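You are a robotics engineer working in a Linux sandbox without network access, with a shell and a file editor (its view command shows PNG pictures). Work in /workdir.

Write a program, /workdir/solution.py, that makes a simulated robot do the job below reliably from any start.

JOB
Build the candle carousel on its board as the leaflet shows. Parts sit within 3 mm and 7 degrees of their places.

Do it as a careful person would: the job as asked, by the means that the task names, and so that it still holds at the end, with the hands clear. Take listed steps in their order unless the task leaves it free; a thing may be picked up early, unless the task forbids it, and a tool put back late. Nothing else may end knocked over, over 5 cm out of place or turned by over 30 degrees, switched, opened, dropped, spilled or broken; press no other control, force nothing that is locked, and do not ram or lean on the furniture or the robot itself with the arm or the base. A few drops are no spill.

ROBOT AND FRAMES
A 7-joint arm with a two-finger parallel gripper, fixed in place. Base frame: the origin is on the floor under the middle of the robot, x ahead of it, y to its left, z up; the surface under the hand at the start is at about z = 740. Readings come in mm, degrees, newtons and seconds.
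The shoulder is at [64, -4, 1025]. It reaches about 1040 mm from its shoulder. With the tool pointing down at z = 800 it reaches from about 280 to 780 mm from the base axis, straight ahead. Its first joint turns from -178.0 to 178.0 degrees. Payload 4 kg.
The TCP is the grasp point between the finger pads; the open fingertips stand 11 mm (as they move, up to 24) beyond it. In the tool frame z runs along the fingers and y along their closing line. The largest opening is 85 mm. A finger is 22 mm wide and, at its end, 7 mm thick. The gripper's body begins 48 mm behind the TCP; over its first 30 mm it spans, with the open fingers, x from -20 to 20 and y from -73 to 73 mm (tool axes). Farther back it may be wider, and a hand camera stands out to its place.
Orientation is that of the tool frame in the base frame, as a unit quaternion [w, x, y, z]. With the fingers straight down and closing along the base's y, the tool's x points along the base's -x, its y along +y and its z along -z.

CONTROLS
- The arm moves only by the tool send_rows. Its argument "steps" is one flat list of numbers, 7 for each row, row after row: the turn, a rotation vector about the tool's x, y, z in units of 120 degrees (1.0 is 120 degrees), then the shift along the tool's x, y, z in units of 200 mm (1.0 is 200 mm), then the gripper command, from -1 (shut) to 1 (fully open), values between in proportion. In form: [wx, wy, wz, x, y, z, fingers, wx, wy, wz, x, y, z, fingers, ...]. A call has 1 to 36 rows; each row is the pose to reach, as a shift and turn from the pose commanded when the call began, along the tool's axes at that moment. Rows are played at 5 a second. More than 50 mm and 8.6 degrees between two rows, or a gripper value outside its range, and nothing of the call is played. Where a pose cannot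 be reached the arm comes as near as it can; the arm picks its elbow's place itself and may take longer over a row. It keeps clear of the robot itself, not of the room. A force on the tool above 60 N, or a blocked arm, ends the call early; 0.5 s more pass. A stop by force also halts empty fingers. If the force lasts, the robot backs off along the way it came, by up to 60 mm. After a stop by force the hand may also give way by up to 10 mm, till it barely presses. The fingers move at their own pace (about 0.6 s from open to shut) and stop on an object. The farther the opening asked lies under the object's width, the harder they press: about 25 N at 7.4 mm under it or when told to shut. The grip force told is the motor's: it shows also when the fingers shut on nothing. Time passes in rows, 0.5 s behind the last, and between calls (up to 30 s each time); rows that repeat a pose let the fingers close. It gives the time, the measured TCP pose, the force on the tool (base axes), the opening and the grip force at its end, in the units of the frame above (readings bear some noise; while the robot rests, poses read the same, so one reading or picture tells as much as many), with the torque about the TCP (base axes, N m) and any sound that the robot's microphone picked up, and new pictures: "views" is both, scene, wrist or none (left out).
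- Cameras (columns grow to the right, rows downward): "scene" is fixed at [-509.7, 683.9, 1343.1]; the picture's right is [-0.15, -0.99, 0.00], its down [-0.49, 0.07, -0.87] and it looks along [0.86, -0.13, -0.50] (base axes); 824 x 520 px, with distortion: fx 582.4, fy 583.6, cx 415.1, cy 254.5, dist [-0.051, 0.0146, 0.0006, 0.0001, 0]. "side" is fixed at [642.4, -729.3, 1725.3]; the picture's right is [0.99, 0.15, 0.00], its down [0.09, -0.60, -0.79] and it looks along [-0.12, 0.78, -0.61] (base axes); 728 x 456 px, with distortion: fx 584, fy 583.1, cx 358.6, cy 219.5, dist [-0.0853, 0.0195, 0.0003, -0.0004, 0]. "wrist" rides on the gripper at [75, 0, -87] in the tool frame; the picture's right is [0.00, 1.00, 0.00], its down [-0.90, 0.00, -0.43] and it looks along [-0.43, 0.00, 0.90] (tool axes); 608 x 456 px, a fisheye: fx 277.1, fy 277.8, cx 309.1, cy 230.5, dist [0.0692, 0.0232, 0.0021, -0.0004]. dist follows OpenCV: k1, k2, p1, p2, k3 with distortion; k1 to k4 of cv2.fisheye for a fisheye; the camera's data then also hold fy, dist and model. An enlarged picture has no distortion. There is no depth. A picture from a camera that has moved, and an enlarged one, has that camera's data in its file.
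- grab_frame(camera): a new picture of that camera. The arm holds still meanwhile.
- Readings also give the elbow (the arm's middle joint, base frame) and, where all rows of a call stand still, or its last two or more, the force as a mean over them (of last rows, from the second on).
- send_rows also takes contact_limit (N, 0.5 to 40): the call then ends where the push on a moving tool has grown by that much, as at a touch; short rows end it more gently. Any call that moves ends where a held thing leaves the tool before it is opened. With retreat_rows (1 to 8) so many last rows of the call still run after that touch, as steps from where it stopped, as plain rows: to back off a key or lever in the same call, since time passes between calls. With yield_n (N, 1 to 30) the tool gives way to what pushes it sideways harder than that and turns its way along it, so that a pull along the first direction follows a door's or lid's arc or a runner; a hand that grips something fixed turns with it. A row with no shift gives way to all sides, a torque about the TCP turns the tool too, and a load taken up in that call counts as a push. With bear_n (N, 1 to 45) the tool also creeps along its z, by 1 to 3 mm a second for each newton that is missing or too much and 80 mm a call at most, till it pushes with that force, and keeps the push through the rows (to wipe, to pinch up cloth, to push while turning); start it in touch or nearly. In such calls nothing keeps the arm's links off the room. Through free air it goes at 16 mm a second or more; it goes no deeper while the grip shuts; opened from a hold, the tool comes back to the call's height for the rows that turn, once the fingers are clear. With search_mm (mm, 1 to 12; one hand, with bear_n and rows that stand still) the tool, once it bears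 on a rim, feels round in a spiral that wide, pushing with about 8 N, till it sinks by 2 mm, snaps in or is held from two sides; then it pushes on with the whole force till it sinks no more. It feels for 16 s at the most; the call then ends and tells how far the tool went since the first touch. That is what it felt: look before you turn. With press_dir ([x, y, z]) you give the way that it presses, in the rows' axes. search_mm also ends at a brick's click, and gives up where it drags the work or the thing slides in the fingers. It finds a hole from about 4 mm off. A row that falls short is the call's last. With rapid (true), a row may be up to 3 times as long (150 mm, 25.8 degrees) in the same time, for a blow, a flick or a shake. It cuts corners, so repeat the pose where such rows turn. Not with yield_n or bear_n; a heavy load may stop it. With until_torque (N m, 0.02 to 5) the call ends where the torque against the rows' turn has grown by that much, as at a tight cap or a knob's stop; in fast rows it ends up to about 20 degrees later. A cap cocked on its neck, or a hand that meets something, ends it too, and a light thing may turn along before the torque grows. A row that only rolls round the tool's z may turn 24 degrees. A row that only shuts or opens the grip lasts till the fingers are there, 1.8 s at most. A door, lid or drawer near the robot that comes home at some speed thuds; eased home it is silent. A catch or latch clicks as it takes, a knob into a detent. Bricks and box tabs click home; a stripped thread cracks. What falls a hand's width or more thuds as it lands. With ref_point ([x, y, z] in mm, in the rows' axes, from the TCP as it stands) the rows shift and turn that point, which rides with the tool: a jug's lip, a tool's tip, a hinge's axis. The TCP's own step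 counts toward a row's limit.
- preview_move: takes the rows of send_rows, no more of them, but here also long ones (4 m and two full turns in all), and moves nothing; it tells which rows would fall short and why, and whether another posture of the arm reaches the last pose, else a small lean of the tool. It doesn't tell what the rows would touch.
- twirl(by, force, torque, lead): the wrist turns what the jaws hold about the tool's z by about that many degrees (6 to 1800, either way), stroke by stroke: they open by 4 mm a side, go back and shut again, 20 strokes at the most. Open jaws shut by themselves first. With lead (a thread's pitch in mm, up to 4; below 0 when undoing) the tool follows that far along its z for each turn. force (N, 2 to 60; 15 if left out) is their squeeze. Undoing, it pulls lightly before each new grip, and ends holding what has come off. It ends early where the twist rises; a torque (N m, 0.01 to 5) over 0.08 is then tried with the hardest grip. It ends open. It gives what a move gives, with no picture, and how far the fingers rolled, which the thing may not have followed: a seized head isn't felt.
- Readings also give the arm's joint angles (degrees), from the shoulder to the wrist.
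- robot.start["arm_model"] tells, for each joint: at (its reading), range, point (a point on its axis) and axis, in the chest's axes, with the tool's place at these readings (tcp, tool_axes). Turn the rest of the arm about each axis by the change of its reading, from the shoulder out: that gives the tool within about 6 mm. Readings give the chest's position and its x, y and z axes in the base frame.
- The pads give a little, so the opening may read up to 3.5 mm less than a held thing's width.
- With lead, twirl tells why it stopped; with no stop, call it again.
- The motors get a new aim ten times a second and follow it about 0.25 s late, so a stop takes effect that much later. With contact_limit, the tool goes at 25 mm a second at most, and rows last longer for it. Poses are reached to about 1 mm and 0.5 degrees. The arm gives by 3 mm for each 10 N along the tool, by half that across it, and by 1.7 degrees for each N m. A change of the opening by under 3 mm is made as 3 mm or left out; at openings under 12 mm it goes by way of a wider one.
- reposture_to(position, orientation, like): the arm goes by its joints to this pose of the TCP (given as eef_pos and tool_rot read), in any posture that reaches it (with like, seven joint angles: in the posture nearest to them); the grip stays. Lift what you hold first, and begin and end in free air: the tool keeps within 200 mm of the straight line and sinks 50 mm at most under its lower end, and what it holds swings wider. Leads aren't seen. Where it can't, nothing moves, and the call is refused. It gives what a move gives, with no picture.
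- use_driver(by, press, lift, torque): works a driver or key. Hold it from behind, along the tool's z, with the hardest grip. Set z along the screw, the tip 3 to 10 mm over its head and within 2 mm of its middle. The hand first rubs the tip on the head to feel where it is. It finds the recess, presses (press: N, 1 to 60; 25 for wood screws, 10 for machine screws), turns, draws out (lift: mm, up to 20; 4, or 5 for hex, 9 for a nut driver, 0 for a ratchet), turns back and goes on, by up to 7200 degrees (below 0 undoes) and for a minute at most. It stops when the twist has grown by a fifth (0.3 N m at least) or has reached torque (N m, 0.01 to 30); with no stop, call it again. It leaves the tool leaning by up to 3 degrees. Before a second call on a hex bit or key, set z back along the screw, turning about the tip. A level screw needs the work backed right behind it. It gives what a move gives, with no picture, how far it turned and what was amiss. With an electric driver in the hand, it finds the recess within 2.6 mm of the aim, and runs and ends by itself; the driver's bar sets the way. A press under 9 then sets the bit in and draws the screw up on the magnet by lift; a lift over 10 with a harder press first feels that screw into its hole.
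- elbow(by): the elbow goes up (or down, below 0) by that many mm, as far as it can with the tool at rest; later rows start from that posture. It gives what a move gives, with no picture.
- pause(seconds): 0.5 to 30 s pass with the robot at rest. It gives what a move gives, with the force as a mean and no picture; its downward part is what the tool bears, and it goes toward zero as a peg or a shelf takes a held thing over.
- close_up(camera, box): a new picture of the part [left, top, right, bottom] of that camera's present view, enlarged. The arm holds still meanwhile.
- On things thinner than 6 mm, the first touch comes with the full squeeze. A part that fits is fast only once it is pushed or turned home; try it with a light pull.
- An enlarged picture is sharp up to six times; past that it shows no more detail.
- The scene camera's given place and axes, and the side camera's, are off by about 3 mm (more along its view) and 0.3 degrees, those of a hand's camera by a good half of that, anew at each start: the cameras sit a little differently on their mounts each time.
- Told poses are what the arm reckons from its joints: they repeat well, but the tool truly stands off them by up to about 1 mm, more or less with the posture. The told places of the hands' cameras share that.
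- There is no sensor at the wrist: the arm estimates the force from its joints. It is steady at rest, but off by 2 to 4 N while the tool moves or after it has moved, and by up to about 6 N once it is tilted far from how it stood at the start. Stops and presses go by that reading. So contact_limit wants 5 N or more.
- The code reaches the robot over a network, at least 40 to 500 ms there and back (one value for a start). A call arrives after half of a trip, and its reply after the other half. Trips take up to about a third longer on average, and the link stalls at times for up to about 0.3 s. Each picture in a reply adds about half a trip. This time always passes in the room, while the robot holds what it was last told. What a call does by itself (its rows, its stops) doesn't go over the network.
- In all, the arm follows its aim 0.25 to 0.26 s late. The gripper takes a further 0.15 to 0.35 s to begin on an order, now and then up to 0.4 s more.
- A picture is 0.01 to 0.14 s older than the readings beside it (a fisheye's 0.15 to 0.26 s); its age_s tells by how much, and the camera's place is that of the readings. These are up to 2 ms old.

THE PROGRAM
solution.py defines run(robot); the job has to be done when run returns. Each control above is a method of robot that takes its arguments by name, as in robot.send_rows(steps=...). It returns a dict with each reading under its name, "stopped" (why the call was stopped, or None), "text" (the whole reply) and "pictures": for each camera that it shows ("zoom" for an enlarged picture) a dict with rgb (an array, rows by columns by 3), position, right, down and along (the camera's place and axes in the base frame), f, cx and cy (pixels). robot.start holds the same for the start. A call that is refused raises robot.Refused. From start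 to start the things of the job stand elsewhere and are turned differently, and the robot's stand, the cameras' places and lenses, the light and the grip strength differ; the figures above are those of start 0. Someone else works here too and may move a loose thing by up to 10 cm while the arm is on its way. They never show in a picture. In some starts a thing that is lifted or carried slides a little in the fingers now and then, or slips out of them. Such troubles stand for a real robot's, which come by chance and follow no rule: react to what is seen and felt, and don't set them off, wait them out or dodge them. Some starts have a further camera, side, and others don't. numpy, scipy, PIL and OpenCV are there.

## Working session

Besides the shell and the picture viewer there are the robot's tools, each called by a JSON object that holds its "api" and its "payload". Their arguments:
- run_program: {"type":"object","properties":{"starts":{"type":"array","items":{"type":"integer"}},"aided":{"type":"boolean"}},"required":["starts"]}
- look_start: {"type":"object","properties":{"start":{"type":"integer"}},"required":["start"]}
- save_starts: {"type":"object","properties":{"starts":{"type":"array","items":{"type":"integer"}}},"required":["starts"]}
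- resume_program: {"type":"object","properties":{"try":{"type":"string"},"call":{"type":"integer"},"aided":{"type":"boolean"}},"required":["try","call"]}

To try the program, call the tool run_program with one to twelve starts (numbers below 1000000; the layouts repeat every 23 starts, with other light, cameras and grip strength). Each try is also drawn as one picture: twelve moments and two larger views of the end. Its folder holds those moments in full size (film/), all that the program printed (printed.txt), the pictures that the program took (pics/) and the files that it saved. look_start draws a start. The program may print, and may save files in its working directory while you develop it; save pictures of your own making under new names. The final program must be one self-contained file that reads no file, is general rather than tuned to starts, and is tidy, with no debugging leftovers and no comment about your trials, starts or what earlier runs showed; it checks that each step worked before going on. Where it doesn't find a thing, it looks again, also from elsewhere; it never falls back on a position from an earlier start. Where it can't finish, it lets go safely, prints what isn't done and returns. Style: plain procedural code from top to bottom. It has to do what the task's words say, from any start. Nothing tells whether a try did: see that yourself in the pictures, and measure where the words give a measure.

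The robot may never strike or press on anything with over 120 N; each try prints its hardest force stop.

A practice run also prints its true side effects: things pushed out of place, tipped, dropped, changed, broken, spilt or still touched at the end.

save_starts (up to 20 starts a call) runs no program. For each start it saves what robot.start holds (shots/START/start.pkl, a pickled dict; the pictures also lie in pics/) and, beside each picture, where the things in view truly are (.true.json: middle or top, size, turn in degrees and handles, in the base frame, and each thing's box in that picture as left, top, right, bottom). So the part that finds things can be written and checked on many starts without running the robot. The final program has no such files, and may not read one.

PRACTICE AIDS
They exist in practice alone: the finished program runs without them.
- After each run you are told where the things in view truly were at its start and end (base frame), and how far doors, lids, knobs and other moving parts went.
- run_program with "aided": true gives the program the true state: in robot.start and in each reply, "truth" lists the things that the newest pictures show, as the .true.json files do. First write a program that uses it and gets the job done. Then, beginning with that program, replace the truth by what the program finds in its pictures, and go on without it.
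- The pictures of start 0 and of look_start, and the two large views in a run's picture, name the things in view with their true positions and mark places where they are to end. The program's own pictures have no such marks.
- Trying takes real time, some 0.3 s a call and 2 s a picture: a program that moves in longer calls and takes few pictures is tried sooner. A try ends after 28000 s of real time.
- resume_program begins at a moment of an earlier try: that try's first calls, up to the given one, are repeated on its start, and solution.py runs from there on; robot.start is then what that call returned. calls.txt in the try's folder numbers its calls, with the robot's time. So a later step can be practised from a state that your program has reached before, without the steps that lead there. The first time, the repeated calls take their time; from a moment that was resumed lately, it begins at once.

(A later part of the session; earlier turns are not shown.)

{"api": "run_program", "payload": {"starts": [20,112,113,114,115,116,117,118,119,120,121,122]}}

```text
start 20: the program ran to its end; ended at 1210 s after 562 calls; force stops 0; side effects: none; picture: runs/018_start20/film.png
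truly, at the start (base frame, mm): carousel tealight middle [135.0, 583.0, 761.0], turned 159.0 degrees; carousel tealight middle [19.0, 514.0, 755.0], turned -43.0 degrees; carousel tealight middle [240.0, 443.0, 761.0], turned -144.0 degrees; carousel tealight middle [121.0, 432.0, 761.0], turned -65.0 degrees; carousel post middle [587.0, 361.0, 832.0], turned -45.0 degrees; carousel post middle [633.0, 315.0, 832.0], turned -45.0 degrees; carousel turntable middle [532.0, 180.0, 776.0], turned 55.0 degrees; little tree middle [688.0, 69.0, 751.0], turned 68.0 degrees; little tree middle [607.0, 400.0, 789.0], turned 94.0 degrees; little tree middle [540.0, 45.0, 789.0], turned -80.0 degrees; carousel beam middle [463.0, 216.0, 757.0], turned 45.0 degrees; carousel spindle middle [697.0, 310.0, 764.0], turned -131.0 degrees; carousel hub middle [223.0, 520.0, 778.0], turned -45.0 degrees; carousel vane middle [193.0, 709.0, 768.0], turned 45.0 degrees; carousel vane middle [225.0, 677.0, 768.0], turned 45.0 degrees; carousel vane middle [258.0, 644.0, 768.0], turned 45.0 degrees
truly, at the end (base frame, mm): carousel tealight middle [314.0, 400.0, 773.0], turned 159.0 degrees; carousel tealight middle [385.0, 329.0, 773.0], turned -102.0 degrees; carousel tealight middle [455.0, 400.0, 773.0], turned -165.0 degrees; carousel tealight middle [384.0, 471.0, 773.0], turned -52.0 degrees; carousel post middle [431.0, 353.0, 828.0], turned -29.0 degrees; carousel post middle [338.0, 447.0, 828.0], turned -11.0 degrees; carousel turntable middle [385.0, 400.0, 782.0], turned -45.0 degrees; little tree middle [415.0, 392.0, 813.0], turned 151.0 degrees; little tree middle [377.0, 430.0, 813.0], turned 63.0 degrees; little tree middle [363.0, 378.0, 813.0], turned -40.0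 degrees; carousel beam middle [384.0, 399.0, 890.0], turned 135.0 degrees; carousel spindle middle [385.0, 399.0, 875.0], turned -128.0 degrees; carousel hub middle [384.0, 398.0, 962.0], turned -45.0 degrees; carousel vane middle [366.0, 332.0, 951.0], turned -105.0 degrees; carousel vane middle [402.0, 465.0, 953.0], turned 75.0 degrees; carousel vane middle [318.0, 381.0, 951.0], turned -165.0 degrees
At 572 s: the beam is not seen where it was.
At 579 s: the beam is not where it was seen.
At 627 s: the spindle is not where it was seen.
The carousel is built.

start 112: the program ran to its end; ended at 1232 s after 556 calls; force stops 0; side effects: none; picture: runs/018_start112/film.png
truly, at the start (base frame, mm): carousel tealight middle [135.0, 583.0, 761.0], turned 159.0 degrees; carousel tealight middle [19.0, 514.0, 755.0], turned -43.0 degrees; carousel tealight middle [240.0, 443.0, 761.0], turned -144.0 degrees; carousel tealight middle [121.0, 432.0, 761.0], turned -65.0 degrees; carousel post middle [587.0, 361.0, 832.0], turned -45.0 degrees; carousel post middle [633.0, 315.0, 832.0], turned -45.0 degrees; carousel turntable middle [532.0, 180.0, 776.0], turned 55.0 degrees; little tree middle [688.0, 69.0, 751.0], turned 68.0 degrees; little tree middle [607.0, 400.0, 789.0], turned 94.0 degrees; little tree middle [540.0, 45.0, 789.0], turned -80.0 degrees; carousel beam middle [463.0, 216.0, 757.0], turned 45.0 degrees; carousel spindle middle [697.0, 310.0, 764.0], turned -131.0 degrees; carousel hub middle [223.0, 520.0, 778.0], turned -45.0 degrees; carousel vane middle [193.0, 709.0, 768.0], turned 45.0 degrees; carousel vane middle [225.0, 677.0, 768.0], turned 45.0 degrees; carousel vane middle [258.0, 644.0, 768.0], turned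 45.0 degrees
truly, at the end (base frame, mm): carousel tealight middle [315.0, 399.0, 773.0], turned 73.0 degrees; carousel tealight middle [385.0, 329.0, 773.0], turned -102.0 degrees; carousel tealight middle [456.0, 400.0, 773.0], turned -166.0 degrees; carousel tealight middle [384.0, 470.0, 773.0], turned -57.0 degrees; carousel post middle [432.0, 353.0, 828.0], turned -37.0 degrees; carousel post middle [339.0, 446.0, 828.0], turned -15.0 degrees; carousel turntable middle [385.0, 400.0, 782.0], turned 76.0 degrees; little tree middle [415.0, 392.0, 813.0], turned -29.0 degrees; little tree middle [377.0, 430.0, 813.0], turned 34.0 degrees; little tree middle [364.0, 378.0, 813.0], turned -35.0 degrees; carousel beam middle [385.0, 399.0, 891.0], turned 135.0 degrees; carousel spindle middle [386.0, 399.0, 875.0], turned -123.0 degrees; carousel hub middle [386.0, 398.0, 962.0], turned -45.0 degrees; carousel vane middle [368.0, 331.0, 951.0], turned -105.0 degrees; carousel vane middle [404.0, 464.0, 952.0], turned 75.0 degrees; carousel vane middle [319.0, 380.0, 952.0], turned -165.0 degrees
At 112 s: the fingers missed the tealight.
At 121 s: the tealight is not where it was seen.
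At 337 s: the tree has slipped out of the fingers.
At 655 s: the spindle is not where it was seen.
The carousel is built.

start 113: the program ran to its end; ended at 1296 s after 583 calls; force stops 0; side effects: none; picture: runs/018_start113/film.png
truly, at the start (base frame, mm): carousel tealight middle [450.0, 349.0, 761.0], turned -168.0 degrees; carousel tealight middle [572.0, 284.0, 761.0], turned -21.0 degrees; carousel tealight middle [450.0, 75.0, 761.0], turned -24.0 degrees; carousel tealight middle [430.0, 146.0, 757.0], turned 134.0 degrees; carousel post middle [720.0, -160.0, 832.0], turned -90.0 degrees; carousel post middle [720.0, -225.0, 832.0], turned -90.0 degrees; carousel turntable middle [555.0, -353.0, 775.0], turned -131.0 degrees; little tree middle [679.0, -309.0, 789.0], turned 155.0 degrees; little tree middle [832.0, -218.0, 752.0], turned 94.0 degrees; little tree middle [554.0, -150.0, 789.0], turned 111.0 degrees; carousel beam middle [453.0, -196.0, 757.0], turned -90.0 degrees; carousel spindle middle [741.0, -312.0, 759.0], turned 132.0 degrees; carousel hub middle [549.0, 175.0, 778.0], turned 23.0 degrees; carousel vane middle [688.0, 365.0, 768.0], turned 0.0 degrees; carousel vane middle [688.0, 319.0, 768.0], turned 0.0 degrees; carousel vane middle [688.0, 273.0, 768.0], turned 0.0 degrees
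truly, at the end (base frame, mm): carousel tealight middle [555.0, -39.0, 773.0], turned 103.0 degrees; carousel tealight middle [556.0, 61.0, 773.0], turned 3.0 degrees; carousel tealight middle [656.0, -40.0, 773.0], turned -76.0 degrees; carousel tealight middle [655.0, 60.0, 773.0], turned 108.0 degrees; carousel post middle [605.0, -55.0, 828.0], turned -71.0 degrees; carousel post middle [606.0, 77.0, 828.0], turned -160.0 degrees; carousel turntable middle [605.0, 10.0, 782.0], turned -91.0 degrees; little tree middle [574.0, 11.0, 813.0], turned 174.0 degrees; little tree middle [620.0, -17.0, 813.0], turned 133.0 degrees; little tree middle [621.0, 37.0, 813.0], turned 180.0 degrees; carousel beam middle [606.0, 11.0, 890.0], turned 90.0 degrees; carousel spindle middle [606.0, 11.0, 875.0], turned 50.0 degrees; carousel hub middle [607.0, 12.0, 962.0], turned -30.0 degrees; carousel vane middle [547.0, -22.0, 952.0], turned -150.0 degrees; carousel vane middle [666.0, 47.0, 951.0], turned 30.0 degrees; carousel vane middle [547.0, 46.0, 952.0], turned 150.0 degrees
At 801 s: the hub has turned in the fingers.
The carousel is built.

start 114: the program ran to its end; ended at 1096 s after 560 calls; force stops 0; side effects: none; picture: runs/018_start114/film.png
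truly, at the start (base frame, mm): carousel tealight middle [17.0, 581.0, 761.0], turned 66.0 degrees; carousel tealight middle [84.0, 633.0, 761.0], turned 19.0 degrees; carousel tealight middle [103.0, 492.0, 761.0], turned -127.0 degrees; carousel tealight middle [143.0, 437.0, 761.0], turned -156.0 degrees; carousel post middle [551.0, 396.0, 832.0], turned -45.0 degrees; carousel post middle [597.0, 350.0, 832.0], turned -45.0 degrees; carousel turntable middle [517.0, 277.0, 775.0], turned 138.0 degrees; little tree middle [658.0, 115.0, 751.0], turned -132.0 degrees; little tree middle [637.0, 203.0, 789.0], turned -81.0 degrees; little tree middle [472.0, 92.0, 789.0], turned 161.0 degrees; carousel beam middle [350.0, 186.0, 753.0], turned 140.0 degrees; carousel spindle middle [393.0, 249.0, 768.0], turned 132.0 degrees; carousel hub middle [248.0, 322.0, 778.0], turned -128.0 degrees; carousel vane middle [157.0, 745.0, 768.0], turned 45.0 degrees; carousel vane middle [190.0, 712.0, 768.0], turned 45.0 degrees; carousel vane middle [42.0, 521.0, 752.0], turned -143.0 degrees
truly, at the end (base frame, mm): carousel tealight middle [349.0, 364.0, 773.0], turned 63.0 degrees; carousel tealight middle [278.0, 435.0, 773.0], turned -63.0 degrees; carousel tealight middle [349.0, 506.0, 773.0], turned -126.0 degrees; carousel tealight middle [420.0, 435.0, 773.0], turned -142.0 degrees; carousel post middle [396.0, 388.0, 828.0], turned -31.0 degrees; carousel post middle [302.0, 482.0, 828.0], turned -20.0 degrees; carousel turntable middle [349.0, 435.0, 782.0], turned -167.0 degrees; little tree middle [379.0, 426.0, 813.0], turned -2.0 degrees; little tree middle [327.0, 414.0, 813.0], turned -47.0 degrees; little tree middle [342.0, 466.0, 813.0], turned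 -129.0 degrees; carousel beam middle [349.0, 436.0, 890.0], turned -45.0 degrees; carousel spindle middle [350.0, 436.0, 875.0], turned 168.0 degrees; carousel hub middle [350.0, 437.0, 962.0], turned -105.0 degrees; carousel vane middle [332.0, 370.0, 952.0], turned -105.0 degrees; carousel vane middle [283.0, 419.0, 952.0], turned -165.0 degrees; carousel vane middle [368.0, 503.0, 951.0], turned 75.0 degrees
At 96 s: the tealight is not seen where it was.
At 102 s: the tealight is not where it was seen.
At 611 s: the beam sits badly in the fingers.
The carousel is built.

start 115: the program ran to its end; ended at 1619 s after 692 calls; force stops 1, the hardest at 60 N; side effects: none; picture: runs/018_start115/film.png
truly, at the start (base frame, mm): carousel tealight middle [20.0, 592.0, 755.0], turned 35.0 degrees; carousel tealight middle [119.0, 520.0, 761.0], turned -148.0 degrees; carousel tealight middle [178.0, 492.0, 761.0], turned 131.0 degrees; carousel tealight middle [240.0, 417.0, 761.0], turned -67.0 degrees; carousel post middle [622.0, 396.0, 832.0], turned -45.0 degrees; carousel post middle [668.0, 350.0, 832.0], turned -45.0 degrees; carousel turntable middle [556.0, 130.0, 776.0], turned -70.0 degrees; little tree middle [749.0, 109.0, 751.0], turned 78.0 degrees; little tree middle [692.0, 484.0, 752.0], turned 138.0 degrees; little tree middle [675.0, 265.0, 770.0], turned -5.0 degrees; carousel beam middle [498.0, 251.0, 757.0], turned 45.0 degrees; carousel spindle middle [761.0, 321.0, 757.0], turned -158.0 degrees; carousel hub middle [295.0, 526.0, 778.0], turned 110.0 degrees; carousel vane middle [229.0, 740.0, 754.0], turned -18.0 degrees; carousel vane middle [168.0, 624.0, 763.0], turned 152.0 degrees; carousel vane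 middle [293.0, 680.0, 768.0], turned 45.0 degrees
truly, at the end (base frame, mm): carousel tealight middle [420.0, 363.0, 773.0], turned 12.0 degrees; carousel tealight middle [350.0, 434.0, 773.0], turned 130.0 degrees; carousel tealight middle [421.0, 505.0, 773.0], turned 146.0 degrees; carousel tealight middle [492.0, 435.0, 773.0], turned -42.0 degrees; carousel post middle [468.0, 388.0, 828.0], turned 171.0 degrees; carousel post middle [375.0, 481.0, 828.0], turned 145.0 degrees; carousel turntable middle [421.0, 435.0, 782.0], turned -47.0 degrees; little tree middle [398.0, 414.0, 813.0], turned 8.0 degrees; little tree middle [451.0, 426.0, 813.0], turned -152.0 degrees; little tree middle [414.0, 465.0, 813.0], turned 144.0 degrees; carousel beam middle [422.0, 435.0, 890.0], turned 135.0 degrees; carousel spindle middle [422.0, 435.0, 875.0], turned 69.0 degrees; carousel hub middle [423.0, 435.0, 962.0], turned 74.0 degrees; carousel vane middle [404.0, 369.0, 952.0], turned -106.0 degrees; carousel vane middle [441.0, 501.0, 951.0], turned 74.0 degrees; carousel vane middle [356.0, 418.0, 952.0], turned -166.0 degrees
At 707 s: the beam has slipped out of the fingers.
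At 1280 s: the fingers missed the vane.
At 1303 s: the fingers missed the vane.
At 1394 s: the vane has slipped out of the fingers.
The carousel is built.

start 116: the program ran to its end; ended at 1177 s after 566 calls; force stops 0; side effects: none; picture: runs/018_start116/film.png
truly, at the start (base frame, mm): carousel tealight middle [75.0, 448.0, 761.0], turned 62.0 degrees; carousel tealight middle [153.0, 505.0, 761.0], turned 92.0 degrees; carousel tealight middle [177.0, 291.0, 757.0], turned 8.0 degrees; carousel tealight middle [281.0, 238.0, 761.0], turned 120.0 degrees; carousel post middle [587.0, 290.0, 832.0], turned -45.0 degrees; carousel post middle [633.0, 244.0, 832.0], turned -45.0 degrees; carousel turntable middle [473.0, 32.0, 775.0], turned -118.0 degrees; little tree middle [686.0, 370.0, 752.0], turned 125.0 degrees; little tree middle [640.0, 147.0, 789.0], turned 55.0 degrees; little tree middle [625.0, 88.0, 789.0], turned -149.0 degrees; carousel beam middle [463.0, 145.0, 757.0], turned 45.0 degrees; carousel spindle middle [745.0, 325.0, 752.0], turned 129.0 degrees; carousel hub middle [252.0, 419.0, 778.0], turned -35.0 degrees; carousel vane middle [193.0, 639.0, 768.0], turned 45.0 degrees; carousel vane middle [225.0, 606.0, 768.0], turned 45.0 degrees; carousel vane middle [258.0, 573.0, 768.0], turned 45.0 degrees
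truly, at the end (base frame, mm): carousel tealight middle [385.0, 259.0, 773.0], turned -31.0 degrees; carousel tealight middle [312.0, 329.0, 773.0], turned 7.0 degrees; carousel tealight middle [383.0, 400.0, 773.0], turned -63.0 degrees; carousel tealight middle [454.0, 330.0, 773.0], turned 79.0 degrees; carousel post middle [431.0, 283.0, 828.0], turned -46.0 degrees; carousel post middle [337.0, 376.0, 828.0], turned -5.0 degrees; carousel turntable middle [384.0, 330.0, 782.0], turned -44.0 degrees; little tree middle [414.0, 322.0, 813.0], turned -131.0 degrees; little tree middle [375.0, 359.0, 813.0], turned 125.0 degrees; little tree middle [363.0, 307.0, 813.0], turned -112.0 degrees; carousel beam middle [385.0, 330.0, 890.0], turned -44.0 degrees; carousel spindle middle [385.0, 330.0, 875.0], turned 179.0 degrees; carousel hub middle [386.0, 330.0, 962.0], turned -45.0 degrees; carousel vane middle [368.0, 263.0, 952.0], turned -105.0 degrees; carousel vane middle [403.0, 397.0, 951.0], turned 75.0 degrees; carousel vane middle [319.0, 312.0, 952.0], turned -165.0 degrees
At 110 s: the tealight has slipped out of the fingers.
At 296 s: the tealight does not sit right.
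The carousel is built.

start 117: the program ran to its end; ended at 1114 s after 514 calls; force stops 0; side effects: none; picture: runs/018_start117/film.png
truly, at the start (base frame, mm): carousel tealight middle [280.0, 483.0, 756.0], turned 61.0 degrees; carousel tealight middle [635.0, 423.0, 755.0], turned 9.0 degrees; carousel tealight middle [309.0, 274.0, 761.0], turned 105.0 degrees; carousel tealight middle [307.0, 154.0, 761.0], turned -88.0 degrees; carousel post middle [570.0, -60.0, 832.0], turned -90.0 degrees; carousel post middle [570.0, -125.0, 832.0], turned -90.0 degrees; carousel turntable middle [431.0, -248.0, 776.0], turned -89.0 degrees; little tree middle [649.0, -210.0, 777.0], turned 118.0 degrees; little tree middle [338.0, -331.0, 751.0], turned -156.0 degrees; little tree middle [308.0, -197.0, 789.0], turned 86.0 degrees; carousel beam middle [343.0, -78.0, 757.0], turned -170.0 degrees; carousel spindle middle [522.0, -234.0, 769.0], turned 62.0 degrees; carousel hub middle [406.0, 266.0, 778.0], turned -153.0 degrees; carousel vane middle [538.0, 465.0, 768.0], turned 0.0 degrees; carousel vane middle [538.0, 419.0, 768.0], turned 0.0 degrees; carousel vane middle [433.0, 467.0, 755.0], turned 80.0 degrees
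truly, at the end (base frame, mm): carousel tealight middle [406.0, 60.0, 773.0], turned -47.0 degrees; carousel tealight middle [405.0, 160.0, 773.0], turned -125.0 degrees; carousel tealight middle [505.0, 160.0, 773.0], turned 106.0 degrees; carousel tealight middle [505.0, 61.0, 773.0], turned -107.0 degrees; carousel post middle [456.0, 44.0, 828.0], turned -76.0 degrees; carousel post middle [455.0, 176.0, 828.0], turned -44.0 degrees; carousel turntable middle [456.0, 110.0, 782.0], turned -89.0 degrees; little tree middle [425.0, 109.0, 813.0], turned 148.0 degrees; little tree middle [472.0, 84.0, 813.0], turned -88.0 degrees; little tree middle [470.0, 137.0, 813.0], turned 166.0 degrees; carousel beam middle [455.0, 111.0, 890.0], turned -90.0 degrees; carousel spindle middle [456.0, 110.0, 875.0], turned 72.0 degrees; carousel hub middle [456.0, 110.0, 962.0], turned -150.0 degrees; carousel vane middle [396.0, 76.0, 952.0], turned -150.0 degrees; carousel vane middle [397.0, 145.0, 952.0], turned 150.0 degrees; carousel vane middle [516.0, 145.0, 951.0], turned 30.0 degrees
The carousel is built.

start 118: the program ran to its end; ended at 1367 s after 618 calls; force stops 0; side effects: none; picture: runs/018_start118/film.png
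truly, at the start (base frame, mm): carousel tealight middle [357.0, 313.0, 761.0], turned 90.0 degrees; carousel tealight middle [279.0, 317.0, 756.0], turned -36.0 degrees; carousel tealight middle [280.0, 126.0, 757.0], turned 145.0 degrees; carousel tealight middle [279.0, -13.0, 756.0], turned -80.0 degrees; carousel post middle [570.0, -210.0, 832.0], turned -94.0 degrees; carousel post middle [570.0, -275.0, 832.0], turned -90.0 degrees; carousel turntable middle [367.0, -401.0, 776.0], turned 165.0 degrees; little tree middle [522.0, -407.0, 789.0], turned -99.0 degrees; little tree middle [535.0, -303.0, 773.0], turned 68.0 degrees; little tree middle [509.0, -281.0, 769.0], turned -28.0 degrees; carousel beam middle [363.0, -243.0, 757.0], turned 24.0 degrees; carousel spindle middle [585.0, -237.0, 784.0], turned -79.0 degrees; carousel hub middle [425.0, 160.0, 778.0], turned -90.0 degrees; carousel vane middle [538.0, 315.0, 768.0], turned 0.0 degrees; carousel vane middle [538.0, 269.0, 768.0], turned 0.0 degrees; carousel vane middle [430.0, 267.0, 763.0], turned 93.0 degrees
truly, at the end (base frame, mm): carousel tealight middle [405.0, 11.0, 773.0], turned 40.0 degrees; carousel tealight middle [405.0, -90.0, 773.0], turned -109.0 degrees; carousel tealight middle [505.0, 10.0, 773.0], turned -152.0 degrees; carousel tealight middle [505.0, -90.0, 773.0], turned -85.0 degrees; carousel post middle [455.0, -106.0, 828.0], turned -88.0 degrees; carousel post middle [456.0, 26.0, 828.0], turned -62.0 degrees; carousel turntable middle [455.0, -40.0, 782.0], turned -90.0 degrees; little tree middle [470.0, -67.0, 813.0], turned -84.0 degrees; little tree middle [470.0, -13.0, 813.0], turned -44.0 degrees; little tree middle [424.0, -40.0, 813.0], turned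 48.0 degrees; carousel beam middle [456.0, -40.0, 890.0], turned -90.0 degrees; carousel spindle middle [456.0, -40.0, 875.0], turned 5.0 degrees; carousel hub middle [457.0, -40.0, 962.0], turned -91.0 degrees; carousel vane middle [397.0, -74.0, 952.0], turned -151.0 degrees; carousel vane middle [517.0, -7.0, 951.0], turned 29.0 degrees; carousel vane middle [398.0, -5.0, 953.0], turned 149.0 degrees
At 572 s: the tree is not where it was seen.
At 1109 s: no room to lay the vane down.
The carousel is built.

start 119: the program ran to its end; ended at 1263 s after 526 calls; force stops 0; side effects: none; picture: runs/018_start119/film.png
truly, at the start (base frame, mm): carousel tealight middle [136.0, 476.0, 758.0], turned -94.0 degrees; carousel tealight middle [91.0, 537.0, 761.0], turned -47.0 degrees; carousel tealight middle [268.0, 341.0, 757.0], turned -53.0 degrees; carousel tealight middle [338.0, 331.0, 761.0], turned -35.0 degrees; carousel post middle [657.0, 361.0, 832.0], turned -45.0 degrees; carousel post middle [703.0, 315.0, 832.0], turned -45.0 degrees; carousel turntable middle [612.0, 79.0, 776.0], turned 88.0 degrees; little tree middle [775.0, 64.0, 752.0], turned -142.0 degrees; little tree middle [530.0, 139.0, 789.0], turned -44.0 degrees; little tree middle [637.0, 209.0, 789.0], turned 133.0 degrees; carousel beam middle [485.0, 202.0, 757.0], turned -160.0 degrees; carousel spindle middle [809.0, 269.0, 757.0], turned -168.0 degrees; carousel hub middle [330.0, 483.0, 778.0], turned 77.0 degrees; carousel vane middle [216.0, 569.0, 763.0], turned -107.0 degrees; carousel vane middle [296.0, 677.0, 768.0], turned 45.0 degrees; carousel vane middle [328.0, 644.0, 768.0], turned 45.0 degrees
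truly, at the end (base frame, mm): carousel tealight middle [384.0, 400.0, 773.0], turned -161.0 degrees; carousel tealight middle [456.0, 329.0, 773.0], turned -128.0 degrees; carousel tealight middle [456.0, 470.0, 773.0], turned 36.0 degrees; carousel tealight middle [527.0, 400.0, 773.0], turned -81.0 degrees; carousel post middle [503.0, 353.0, 828.0], turned 165.0 degrees; carousel post middle [409.0, 447.0, 828.0], turned 145.0 degrees; carousel turntable middle [456.0, 400.0, 782.0], turned 74.0 degrees; little tree middle [486.0, 391.0, 813.0], turned 25.0 degrees; little tree middle [434.0, 378.0, 813.0], turned -13.0 degrees; little tree middle [449.0, 430.0, 813.0], turned -151.0 degrees; carousel beam middle [456.0, 399.0, 890.0], turned -45.0 degrees; carousel spindle middle [456.0, 399.0, 875.0], turned 110.0 degrees; carousel hub middle [456.0, 398.0, 962.0], turned 75.0 degrees; carousel vane middle [438.0, 332.0, 951.0], turned -105.0 degrees; carousel vane middle [474.0, 465.0, 952.0], turned 75.0 degrees; carousel vane middle [389.0, 381.0, 952.0], turned -165.0 degrees
The carousel is built.

start 120: the program ran to its end; ended at 1153 s after 578 calls; force stops 0; side effects: none; picture: runs/018_start120/film.png
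truly, at the start (base frame, mm): carousel tealight middle [385.0, 264.0, 761.0], turned -62.0 degrees; carousel tealight middle [277.0, 326.0, 755.0], turned -117.0 degrees; carousel tealight middle [319.0, -15.0, 761.0], turned -33.0 degrees; carousel tealight middle [352.0, 169.0, 761.0], turned -145.0 degrees; carousel post middle [570.0, -210.0, 832.0], turned -90.0 degrees; carousel post middle [570.0, -275.0, 832.0], turned -90.0 degrees; carousel turntable middle [354.0, -309.0, 776.0], turned 138.0 degrees; little tree middle [515.0, -367.0, 789.0], turned 155.0 degrees; little tree middle [613.0, -207.0, 789.0], turned 16.0 degrees; little tree middle [434.0, -312.0, 768.0], turned 111.0 degrees; carousel beam middle [380.0, -225.0, 757.0], turned 0.0 degrees; carousel spindle middle [461.0, -411.0, 764.0], turned 94.0 degrees; carousel hub middle [429.0, 187.0, 778.0], turned -169.0 degrees; carousel vane middle [538.0, 315.0, 768.0], turned 0.0 degrees; carousel vane middle [538.0, 269.0, 768.0], turned 0.0 degrees; carousel vane middle [538.0, 223.0, 768.0], turned 0.0 degrees
truly, at the end (base frame, mm): carousel tealight middle [405.0, 10.0, 773.0], turned -93.0 degrees; carousel tealight middle [405.0, -89.0, 773.0], turned 166.0 degrees; carousel tealight middle [506.0, -90.0, 773.0], turned -57.0 degrees; carousel tealight middle [505.0, 10.0, 773.0], turned -125.0 degrees; carousel post middle [455.0, -106.0, 828.0], turned -80.0 degrees; carousel post middle [455.0, 26.0, 828.0], turned -57.0 degrees; carousel turntable middle [456.0, -40.0, 782.0], turned 152.0 degrees; little tree middle [425.0, -41.0, 813.0], turned -177.0 degrees; little tree middle [470.0, -13.0, 813.0], turned 64.0 degrees; little tree middle [472.0, -66.0, 813.0], turned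 -129.0 degrees; carousel beam middle [456.0, -41.0, 890.0], turned -90.0 degrees; carousel spindle middle [455.0, -41.0, 875.0], turned 39.0 degrees; carousel hub middle [455.0, -41.0, 962.0], turned 150.0 degrees; carousel vane middle [395.0, -76.0, 951.0], turned -150.0 degrees; carousel vane middle [514.0, -6.0, 952.0], turned 30.0 degrees; carousel vane middle [395.0, -7.0, 952.0], turned 150.0 degrees
At 118 s: the tealight has slipped out of the fingers.
At 233 s: the tealight has slipped out of the fingers.
At 377 s: the turntable has slipped out of the fingers.
The carousel is built.

start 121: the program ran to its end; ended at 1130 s after 517 calls; force stops 0; side effects: none; picture: runs/018_start121/film.png
truly, at the start (base frame, mm): carousel tealight middle [57.0, 571.0, 761.0], turned 4.0 degrees; carousel tealight middle [-28.0, 490.0, 755.0], turned -172.0 degrees; carousel tealight middle [159.0, 335.0, 761.0], turned 64.0 degrees; carousel tealight middle [235.0, 276.0, 761.0], turned 43.0 degrees; carousel post middle [551.0, 325.0, 832.0], turned -45.0 degrees; carousel post middle [597.0, 280.0, 832.0], turned -45.0 degrees; carousel turntable middle [462.0, 31.0, 775.0], turned -102.0 degrees; little tree middle [575.0, 388.0, 777.0], turned -72.0 degrees; little tree middle [630.0, 0.0, 751.0], turned -131.0 degrees; little tree middle [657.0, 152.0, 789.0], turned 15.0 degrees; carousel beam middle [428.0, 180.0, 757.0], turned 45.0 degrees; carousel spindle middle [499.0, 286.0, 769.0], turned -171.0 degrees; carousel hub middle [197.0, 477.0, 778.0], turned 67.0 degrees; carousel vane middle [157.0, 674.0, 768.0], turned 45.0 degrees; carousel vane middle [190.0, 641.0, 768.0], turned 45.0 degrees; carousel vane middle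 [86.0, 485.0, 763.0], turned -127.0 degrees
truly, at the end (base frame, mm): carousel tealight middle [279.0, 364.0, 773.0], turned 11.0 degrees; carousel tealight middle [350.0, 293.0, 773.0], turned -154.0 degrees; carousel tealight middle [349.0, 435.0, 773.0], turned 86.0 degrees; carousel tealight middle [421.0, 365.0, 773.0], turned 71.0 degrees; carousel post middle [397.0, 318.0, 828.0], turned -27.0 degrees; carousel post middle [303.0, 411.0, 828.0], turned -18.0 degrees; carousel turntable middle [350.0, 364.0, 782.0], turned -45.0 degrees; little tree middle [342.0, 394.0, 813.0], turned -29.0 degrees; little tree middle [380.0, 356.0, 813.0], turned 61.0 degrees; little tree middle [328.0, 342.0, 813.0], turned 39.0 degrees; carousel beam middle [350.0, 364.0, 890.0], turned 135.0 degrees; carousel spindle middle [351.0, 365.0, 875.0], turned -176.0 degrees; carousel hub middle [351.0, 365.0, 962.0], turned 75.0 degrees; carousel vane middle [333.0, 299.0, 952.0], turned -105.0 degrees; carousel vane middle [369.0, 432.0, 951.0], turned 75.0 degrees; carousel vane middle [284.0, 348.0, 952.0], turned -165.0 degrees
The carousel is built.

start 122: the program ran to its end; ended at 1002 s after 485 calls; force stops 0; side effects: none; picture: runs/018_start122/film.png
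truly, at the start (base frame, mm): carousel tealight middle [147.0, 522.0, 761.0], turned -147.0 degrees; carousel tealight middle [217.0, 477.0, 761.0], turned 172.0 degrees; carousel tealight middle [342.0, 401.0, 761.0], turned 48.0 degrees; carousel tealight middle [268.0, 266.0, 756.0], turned -137.0 degrees; carousel post middle [658.0, 290.0, 832.0], turned -45.0 degrees; carousel post middle [704.0, 244.0, 832.0], turned -45.0 degrees; carousel turntable middle [642.0, 17.0, 776.0], turned 105.0 degrees; little tree middle [844.0, 273.0, 752.0], turned -61.0 degrees; little tree middle [800.0, 168.0, 789.0], turned 55.0 degrees; little tree middle [542.0, 207.0, 789.0], turned 47.0 degrees; carousel beam middle [534.0, 145.0, 757.0], turned 45.0 degrees; carousel spindle middle [589.0, 267.0, 769.0], turned -170.0 degrees; carousel hub middle [250.0, 392.0, 778.0], turned 146.0 degrees; carousel vane middle [264.0, 638.0, 768.0], turned 45.0 degrees; carousel vane middle [296.0, 606.0, 768.0], turned 45.0 degrees; carousel vane middle [329.0, 573.0, 768.0], turned 45.0 degrees
truly, at the end (base frame, mm): carousel tealight middle [456.0, 258.0, 773.0], turned -136.0 degrees; carousel tealight middle [386.0, 329.0, 773.0], turned 92.0 degrees; carousel tealight middle [527.0, 329.0, 773.0], turned 51.0 degrees; carousel tealight middle [456.0, 399.0, 773.0], turned -88.0 degrees; carousel post middle [503.0, 283.0, 828.0], turned -36.0 degrees; carousel post middle [410.0, 376.0, 828.0], turned 84.0 degrees; carousel turntable middle [457.0, 329.0, 782.0], turned -165.0 degrees; little tree middle [486.0, 321.0, 813.0], turned 81.0 degrees; little tree middle [434.0, 307.0, 813.0], turned -131.0 degrees; little tree middle [449.0, 359.0, 813.0], turned 109.0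 degrees; carousel beam middle [457.0, 330.0, 891.0], turned -45.0 degrees; carousel spindle middle [457.0, 330.0, 875.0], turned 169.0 degrees; carousel hub middle [459.0, 332.0, 962.0], turned 135.0 degrees; carousel vane middle [441.0, 265.0, 953.0], turned -105.0 degrees; carousel vane middle [477.0, 398.0, 950.0], turned 75.0 degrees; carousel vane middle [392.0, 314.0, 953.0], turned -165.0 degrees
The carousel is built.
```

```bash
cd /workdir; ls runs/018_start122; grep -a -v "^reading\|aim error\|^travel\|   try\|lined up" runs/018_start122/log.txt | tail -75 | cut -c1-190
```

```text
calls.txt
film
film.png
keep
log.txt
pics
printed.txt
solution.py
seated vane share 0.93 painted 0.96 yaw -0.01
   kept 140 seated
   stands [0.51 0.62 0.25] tilt 3.52
   turn share 0.74 by 0.04
built hub share 0.83 moved [-0.    0.01  0.02] [ 0.03 -0.    0.04] yaw -0.16 at [  0.51   2.2  167.12] tilt 1.31
   kept 141 built
seated vane share 0.82 painted 0.92 yaw 0.16
   kept 142 seated
   stands [-0.3  -0.43  0.59] tilt 2.65
   turn share 0.73 by -0.14
built hub share 0.83 moved [ 0.01 -0.   -0.01] [-0.03  0.   -0.14] yaw -0.31 at [  0.52   2.2  167.11] tilt 1.33
   kept 143 built
seated vane share 0.95 painted 0.95 yaw 0.05
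   kept 144 seated
   stands [ 0.48 -0.05  0.26] tilt 3.4
   turn share 0.75 by 0.12
built hub share 0.83 moved [-0.01  0.    0.01] [ 0.02 -0.    0.12] yaw -0.19 at [  0.51   2.2  167.12] tilt 1.32
   kept 145 built
seated vane share 0.77 painted 0.81 yaw -0.13
   kept 146 seated
   stands [-0.77  0.14  0.5 ] tilt 4.32
   turn share 0.75 by -0.01
built hub share 0.83 moved [ 0.   -0.   -0.01] [-0.02  0.01 -0.01] yaw -0.2 at [  0.52   2.2  167.11] tilt 1.34
   kept 147 built
seated hub share 0.79 painted 0.94 yaw 0.43
   kept 148 seated
   stands [0.8  1.67 0.74] tilt 1.58
seated spindle share 0.78 painted 0.81 yaw -0.61
   kept 149 seated
   stands [-0.25 -1.67  1.13] tilt 1.06
seated beam share 0.81 painted 0.87 yaw 0.01
   kept 150 seated
   stands [0.91 0.51 0.67] tilt 3.17
seated post share 0.88 painted 0.94 yaw 0.35
   kept 151 seated
   stands [ 0.51 -0.72  1.18] tilt 0.17
seated post share 0.91 painted 0.96 yaw 0.04
   kept 152 seated
   stands [-0.06 -0.11  1.42] tilt 0.48
   turn share 0.87 by 0.18
built turntable share 0.95 moved [ 0.   -0.03  0.06] [-0.01 -0.04  0.18] yaw 29.89 at [ 1.01 -0.48 -9.21] tilt 0.26
   kept 153 built
seated tree share 0.96 painted 0.95 yaw 0.47
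   kept 154 seated
   stands [-0.01  0.15 -0.63] tilt 0.39
   turn share 0.9 by -0.08
built turntable share 0.95 moved [-0.   -0.01  0.02] [ 0.   -0.01 -0.08] yaw 29.81 at [ 1.01 -0.49 -9.19] tilt 0.27
   kept 155 built
seated tree share 0.88 painted 0.87 yaw -0.4
   kept 156 seated
   stands [ 0.29  0.61 -0.89] tilt 0.99
   turn share 0.94 by -0.28
built turntable share 0.95 moved [-0.   -0.01  0.01] [-0.   -0.   -0.28] yaw 29.53 at [ 1.01 -0.5  -9.18] tilt 0.27
   kept 157 built
seated tree share 0.87 painted 0.82 yaw -0.61
   kept 158 seated
   stands [ 0.55  0.43 -0.6 ] tilt 0.55
   turn share 0.92 by 0.17
built turntable share 0.95 moved [ 0. -0.  0.] [-0.    0.    0.17] yaw 29.7 at [ 1.02 -0.5  -9.18] tilt 0.27
   kept 159 built
seated turntable share 0.91 painted 0.68 yaw 1.43
   kept 160 seated
   stands [-0.37 -1.27  1.02] tilt 0.26
seated tealight share 0.93 painted 0.93 yaw 0.32
   kept 161 seated
   stands [0.42 0.22 0.77] tilt 4.2
seated tealight share 0.82 painted 0.93 yaw -0.06
   kept 162 seated
   stands [0.5  0.56 1.  ] tilt 4.93
seated tealight share 0.87 painted 0.91 yaw 0.28
   kept 163 seated
   stands [ 0.35 -0.66  0.82] tilt 5.58
seated tealight share 0.76 painted 0.85 yaw -0.05
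   kept 164 seated
   stands [-0.11 -1.91 -1.2 ] tilt 4.29
```

```bash
cd /workdir; grep -a -n "force" runs/018_start115/calls.txt | head; grep -a -n "^reading" runs/018_start115/log.txt | grep -a -v "None" | cut -c1-330 | grep -a -i -v "contact" | head
```

```text
751:reading 400.0 [464.15 409.12 823.2 ] [-1.4, 2.2, -1.8] 22.7 36.4 [7.1, 65.6, -19.2, 78.6, -49.0, 65.6, 135.0] stopped in row 10: the force on the tool changed by as much as was asked; the commanded pose now lies on the row's line, as far along as the tool got ["stopped in row 10: the force on the tool changed by as much as w
1109:reading 707.1 [486.75 302.12 961.4 ] [0.2, 2.1, 0.2] 0.0 28.6 [35.5, 32.5, -0.5, 77.8, 1.2, 69.4, 32.6] stopped in row 12: the held thing left the tool; the commanded pose is now the measured one ['heard: thud', 'stopped in row 12: the held thing left the tool; the commanded pose is now the measured one']
1870:reading 1276.0 [185.95 753.12 791.4 ] [-0.7, -0.3, -0.5] 0.0 29.6 [84.0, 72.9, 17.0, 27.0, -17.0, 71.7, -93.9] stopped in row 1: the force on the tool passed its limit at 60 N (the readings are from after the stop); the commanded pose is now the measured one ['stops so far: 1, the hardest at 60 N', 'stopped in row 1: the fo
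1993:reading 1394.2 [214.55 741.22 813.1 ] [-3.9, 1.0, -3.6] 0.0 29.5 [60.4, 79.2, -2.9, 25.3, -45.0, 78.7, -70.9] stopped in row 9: the held thing left the tool; the commanded pose is now the measured one ['stops so far: 1, the hardest at 60 N', 'stopped in row 9: the held thing left the tool; the commanded pose is now the meas
```

```bash
cd /workdir; sed -n 1845,1995p runs/018_start115/log.txt | grep -a -v "aim error\|   try\|kept\|  peg\| stands" | cut -c1-215; python dev/show.py 018_start115 $(sed -n 1845,1880p runs/018_start115/log.txt | grep -a kept | awk '{print $2}' | tr '\n' ' ') f=0.8 c=3
```

```text
seated vane share 0.93 painted 1.0 yaw -0.7
=== seat vane go 1 t 1249.2 cpu 121.23
travel [ 435.93  468.68 1025.75] [254.24 675.22 870.25] 1020.25 [ 66.27  64.25   0.    33.45 -17.59  81.61  15.03] 
reading 1254.7 [254.05 675.32 870.4 ] [0.1, 1.9, -2.0] 20.0 0.1 [64.0, 64.4, -9.9, 33.8, -8.4, 80.3, 12.0] None []
travel [254.24 675.22 870.25] [228.63 670.74 870.28] 870.25 [79.93 50.42  0.   63.48 11.87 51.91 35.07] 
reading 1258.7 [228.55 671.12 870.3 ] [0.0, -0.3, 1.4] 20.0 0.0 [78.3, 50.4, -3.8, 63.8, 15.9, 51.8, 32.6] None []
inspect vane [-350.74   79.94  -15.46] tilt 15.13 score 0.96 0.97 moved 0.78
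plan vane 9.8 (0.7, 4.83, 4.27) spare 5.0 tilts 8.99 40.55 tcp in part [ 3.    0.   30.65]
travel [228.63 670.74 870.28] [185.03 743.88 829.7 ] 829.7 [ 80.4   69.34   0.    27.59   0.11  74.09 -98.3 ] 
reading 1270.0 [184.65 743.82 829.7 ] [-0.3, -1.1, 0.2] 14.9 0.0 [84.2, 69.2, 17.4, 28.5, -16.8, 74.4, -93.7] None []
last look vane painted 1.0 share 0.96 moved 0.41
reading 1271.9 [185.15 745.62 821.6 ] [-0.4, 0.4, -1.3] 14.9 0.1 [84.1, 70.0, 17.3, 28.0, -16.8, 74.0, -93.8] None []
reading 1274.6 [186.25 750.42 785.  ] [1.0, 0.5, -1.3] 14.9 0.1 [84.0, 73.3, 17.0, 27.4, -17.0, 71.4, -93.8] None []
reading 1276.0 [185.95 753.12 791.4 ] [-0.7, -0.3, -0.5] 0.0 29.6 [84.0, 72.9, 17.0, 27.0, -17.0, 71.7, -93.9] stopped in row 1: the force on the tool passed its limit at 60 N (the readings are from after the stop);
reading 1277.7 [186.05 753.12 791.6 ] [-1.4, 0.6, -1.4] 18.9 0.1 [84.0, 72.9, 17.0, 27.1, -17.0, 71.6, -93.9] None ['stops so far: 1, the hardest at 60 N']
reading 1280.1 [184.75 745.12 835.7 ] [-0.9, 1.1, 0.3] 18.9 0.0 [84.1, 68.8, 17.0, 28.3, -16.5, 74.5, -93.8] None ['stops so far: 1, the hardest at 60 N']
TROUBLE the fingers missed the vane
=== seat vane go 2 t 1280.1 cpu 126.71
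travel [184.89 743.58 829.76] [154.01 728.31 864.02] 829.76 [  89.12   59.49    0.     45.91   17.71   63.35 -116.73] 
reading 1282.4 [153.55 729.82 870.  ] [-1.2, 1.2, 0.3] 18.9 0.0 [97.8, 59.8, 25.8, 46.9, -8.2, 62.2, -104.8] None ['stops so far: 1, the hardest at 60 N']
reading 1284.0 [153.85 729.72 870.1 ] [-0.1, 0.6, -1.0] 18.9 0.2 [94.9, 59.1, 17.1, 46.6, 0.4, 62.0, -108.8] None ['out of reach, approached as far as the arm can: row 1', 'stops so far: 1, the hardest at 60 N']
reading 1285.1 [153.65 729.72 870.  ] [-0.1, 0.5, -1.0] 18.9 0.1 [94.9, 59.1, 17.2, 46.6, 0.4, 62.0, -108.8] None ['stops so far: 1, the hardest at 60 N']
travel [153.69 729.37 868.21] [229.05 708.95 885.01] 868.21 [ 66.36  58.89   0.    45.94 -26.77  66.78 -78.29] 
reading 1288.8 [229.25 709.42 887.3 ] [-0.7, 0.6, -2.5] 18.9 0.0 [64.7, 58.9, -5.6, 45.8, -21.2, 65.8, -80.5] None ['stops so far: 1, the hardest at 60 N']
inspect vane [-349.67   77.67  -15.62] tilt 13.88 score 0.95 0.94 moved 4.94
plan vane 10.52 (1.13, 7.44, 1.95) spare 5.0 tilts 19.1 14.71 tcp in part [10.11  0.   33.19]
travel [229.19 709.28 886.61] [201.47 735.21 829.94] 829.94 [ 72.58  65.3    0.    39.1  -17.29  65.59 -85.73] 
reading 1292.4 [201.15 735.62 830.1 ] [-1.3, 1.6, -1.6] 14.9 0.0 [72.4, 65.5, -0.8, 38.8, -16.6, 65.7, -86.2] None ['stops so far: 1, the hardest at 60 N']
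last look vane painted 0.99 share 0.95 moved 0.49
reading 1294.1 [200.35 737.72 822.5 ] [-1.0, 2.1, -1.2] 14.9 0.0 [72.8, 66.4, -0.5, 37.8, -16.4, 65.9, -86.6] None ['stops so far: 1, the hardest at 60 N']
reading 1296.9 [192.25 747.22 788.4 ] [-0.7, 0.8, 1.1] 14.9 0.0 [73.6, 70.0, -0.5, 36.1, -16.5, 63.8, -86.8] None ['stops so far: 1, the hardest at 60 N']
reading 1298.7 [191.65 747.62 792.8 ] [-1.7, -0.5, 3.4] 0.0 30.1 [73.5, 69.4, -0.8, 37.0, -16.7, 63.2, -86.4] None ['stops so far: 1, the hardest at 60 N']
reading 1300.9 [191.75 747.32 793.2 ] [-1.1, 0.8, -1.1] 18.9 0.2 [73.5, 69.3, -0.8, 37.1, -16.7, 63.2, -86.4] None ['stops so far: 1, the hardest at 60 N']
reading 1303.3 [201.55 735.52 830.6 ] [-2.2, -0.3, -2.0] 18.9 0.1 [72.4, 65.3, -0.9, 39.2, -16.5, 65.4, -86.0] None ['stops so far: 1, the hardest at 60 N']
TROUBLE the fingers missed the vane
=== seat vane go 3 t 1303.3 cpu 127.61
travel [201.62 735.2  830.24] [194.64 710.67 881.28] 830.24 [ 75.99  59.39   0.    40.7   -7.88  70.65 -74.75] 
reading 1306.0 [194.45 710.62 881.8 ] [-0.7, 0.8, -1.3] 18.9 0.0 [76.2, 59.4, 0.7, 40.7, -8.8, 70.7, -74.6] None ['stops so far: 1, the hardest at 60 N']
travel [194.64 710.67 881.28] [166.05 691.71 864.16] 864.16 [ 89.84  63.31   0.    37.46  20.33  78.58 -32.61] 
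reading 1310.5 [166.15 692.22 864.8 ] [-1.1, 0.5, -0.3] 18.9 0.1 [91.0, 63.2, 4.3, 37.5, 16.2, 78.1, -31.1] None ['stops so far: 1, the hardest at 60 N']
inspect vane [-347.69   74.55  -15.29] tilt 14.38 score 0.95 0.94 moved 4.0
drag vane [-382.16   58.08   23.48] [24.25 13.99  0.  ] tilt 20.0
travel [166.05 691.71 864.16] [192.25 746.26 814.35] 839.35 [ 86.54  67.88   0.    36.49  18.29  65.43 117.29] 
reading 1317.6 [191.85 746.12 814.8 ] [-1.3, -0.4, 1.6] 0.0 29.8 [81.9, 69.0, -18.0, 36.0, 36.2, 68.1, 111.4] None ['stops so far: 1, the hardest at 60 N']
reading 1319.6 [192.15 746.52 799.3 ] [-0.9, 0.0, -0.3] 0.0 29.6 [81.9, 70.0, -17.7, 36.7, 36.4, 66.6, 110.7] None ['stops so far: 1, the hardest at 60 N']
reading 1322.0 [192.45 747.32 793.  ] [0.0, 0.4, 3.0] 0.0 26.7 [81.9, 70.5, -17.6, 36.7, 36.5, 66.0, 110.5] None ['stops so far: 1, the hardest at 60 N']
reading 1323.2 [192.55 746.82 793.  ] [0.2, 0.6, 2.8] 0.0 27.1 [81.9, 70.5, -17.6, 36.8, 36.5, 66.0, 110.5] None ['stops so far: 1, the hardest at 60 N']
reading 1326.4 [219.45 739.32 791.6 ] [-0.7, 1.0, -0.2] 0.0 29.3 [79.3, 69.6, -17.8, 39.3, 36.6, 64.1, 111.8] None ['stops so far: 1, the hardest at 60 N']
reading 1328.6 [219.75 739.82 814.  ] [-1.0, -0.5, 0.4] 0.0 29.4 [79.3, 68.2, -18.1, 38.2, 36.2, 66.3, 112.8] None ['stops so far: 1, the hardest at 60 N']
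=== seat vane go 4 t 1328.6 cpu 128.32
travel [219.71 739.15 813.5 ] [288.83 695.26 876.51] 838.5 [ 69.71  56.93   0.    47.53  -5.29  61.7  113.26] 
reading 1332.0 [288.95 695.32 876.7 ] [-0.6, 0.7, -0.5] 0.0 29.8 [61.0, 59.3, -26.2, 47.1, 20.5, 62.7, 101.3] None ['stops so far: 1, the hardest at 60 N']
reading 1333.4 [288.75 695.52 876.9 ] [-0.8, 0.8, -1.1] 0.0 29.4 [62.7, 58.5, -20.6, 47.2, 15.0, 62.1, 103.8] None ['out of reach, approached as far as the arm can: row 1', 'stops so far: 1, the hardest at 60 N']
reading 1334.5 [288.85 695.42 876.6 ] [-0.9, 0.8, -1.1] 0.0 29.2 [62.7, 58.5, -20.7, 47.2, 15.0, 62.1, 103.8] None ['stops so far: 1, the hardest at 60 N']
travel [288.83 695.26 876.51] [191.69 729.8  877.15] 876.51 [ 95.13  64.08   0.    43.78  42.95  69.66 109.01] 
reading 1338.9 [191.65 729.82 877.6 ] [0.2, -0.5, 0.2] 0.0 29.7 [94.4, 64.0, -2.5, 44.0, 45.2, 70.1, 107.9] None ['stops so far: 1, the hardest at 60 N']
inspect vane [-343.96   76.78  -15.8 ] tilt 17.09 score 0.83 0.87 moved 13.03
drag vane [-379.06   61.68   23.1 ] [24.25 13.99  0.  ] tilt 20.0
travel [191.69 729.8  877.15] [196.99 746.61 813.98] 838.98 [ 86.15  68.05   0.    36.18  18.2   65.44 117.73] 
reading 1344.0 [197.15 746.72 814.4 ] [0.3, 0.2, -0.4] 0.0 29.3 [82.7, 68.8, -13.5, 35.8, 31.7, 67.2, 113.1] None ['stops so far: 1, the hardest at 60 N']
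reading 1345.9 [196.75 746.82 798.6 ] [0.9, -0.3, 0.2] 0.0 29.3 [82.7, 69.8, -13.3, 36.5, 31.9, 65.7, 112.4] None ['stops so far: 1, the hardest at 60 N']
reading 1348.3 [196.45 747.72 792.7 ] [-0.6, -0.7, 3.6] 0.0 26.7 [83.0, 70.5, -13.0, 36.0, 32.1, 65.7, 112.4] None ['stops so far: 1, the hardest at 60 N']
reading 1349.5 [196.45 746.82 792.7 ] [-1.5, -0.4, 2.0] 0.0 27.0 [82.9, 70.4, -13.1, 36.1, 32.1, 65.7, 112.4] None ['stops so far: 1, the hardest at 60 N']
reading 1352.8 [224.05 739.02 791.2 ] [-1.7, 0.9, 0.9] 0.0 30.0 [80.3, 69.4, -13.2, 38.8, 32.2, 63.7, 113.7] None ['stops so far: 1, the hardest at 60 N']
reading 1355.0 [223.85 739.42 813.7 ] [-0.4, 0.7, -0.6] 0.0 29.6 [80.3, 68.1, -13.6, 37.7, 31.9, 65.9, 114.7] None ['stops so far: 1, the hardest at 60 N']
=== seat vane go 5 t 1355.0 cpu 130.11
travel [223.87 739.26 813.2 ] [293.07 694.52 876.17] 838.2 [ 69.34  57.08   0.    47.26  -5.38  61.85 113.66] 
reading 1358.3 [292.75 694.32 876.6 ] [-0.2, 1.3, -0.5] 0.0 29.6 [62.2, 59.0, -21.8, 46.5, 16.2, 62.9, 103.7] None ['stops so far: 1, the hardest at 60 N']
reading 1360.0 [292.55 694.32 876.7 ] [-1.2, -1.4, -2.1] 0.0 30.2 [65.5, 57.7, -11.8, 46.9, 6.3, 62.0, 108.2] None ['out of reach, approached as far as the arm can: row 1', 'stops so far: 1, the hardest at 60 N']
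reading 1361.1 [292.55 694.32 876.6 ] [-1.2, -1.4, -2.2] 0.0 29.6 [65.4, 57.8, -11.8, 46.9, 6.3, 62.0, 108.1] None ['stops so far: 1, the hardest at 60 N']
travel [293.07 694.52 876.17] [195.93 729.06 876.81] 876.17 [ 94.78  63.89   0.    44.27  43.05  69.21 109.05] 
reading 1365.4 [195.75 728.62 877.5 ] [0.9, 0.7, -0.3] 0.0 29.2 [97.3, 63.8, 7.6, 44.3, 35.6, 67.5, 111.5] None ['stops so far: 1, the hardest at 60 N']
inspect vane [-342.8    82.29   -6.76] tilt 160.62 score 0.8 0.74 moved 42.51
plan vane 28.52 (2.63, 7.37, 18.52) spare 5.0 tilts 46.34 44.99 tcp in part [ 24.3    0.   -17.37]
travel [195.93 729.06 876.81] [242.66 726.65 814.51] 914.51 [ 58.43  83.41   0.    14.81 -46.3   87.   -75.07] 
reading 1380.0 [207.75 674.22 836.6 ] [-0.9, 1.1, -2.8] 14.9 0.1 [72.8, 66.6, 4.8, 33.3, -18.0, 82.6, -3.4] None ['stops so far: 1, the hardest at 60 N']
reading 1384.9 [242.75 726.42 814.8 ] [-3.1, 0.7, -1.5] 14.9 0.1 [58.3, 83.5, -1.7, 14.8, -44.8, 86.9, -75.1] None ['stops so far: 1, the hardest at 60 N']
last look vane painted 0.96 share 0.81 moved 1.46
reading 1386.8 [236.55 727.42 808.4 ] [-1.2, 1.3, -2.6] 14.9 0.0 [58.1, 79.3, -2.8, 26.4, -45.4, 79.4, -68.3] None ['stops so far: 1, the hardest at 60 N']
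reading 1389.6 [214.25 741.32 783.6 ] [-2.0, 1.6, -3.1] 14.9 0.1 [60.4, 81.7, -2.8, 25.1, -45.3, 77.1, -69.2] None ['stops so far: 1, the hardest at 60 N']
reading 1391.5 [214.65 741.32 785.2 ] [-2.1, 0.9, -0.6] 10.0 36.7 [60.4, 81.6, -2.8, 25.1, -45.3, 77.2, -69.2] None ['stops so far: 1, the hardest at 60 N']
reading 1394.2 [214.55 741.22 813.1 ] [-3.9, 1.0, -3.6] 0.0 29.5 [60.4, 79.2, -2.9, 25.3, -45.0, 78.7, -70.9] stopped in row 9: the held thing left the tool; the commanded pose is now the measured one ['stops so far
TROUBLE the vane has slipped out of the fingers
```

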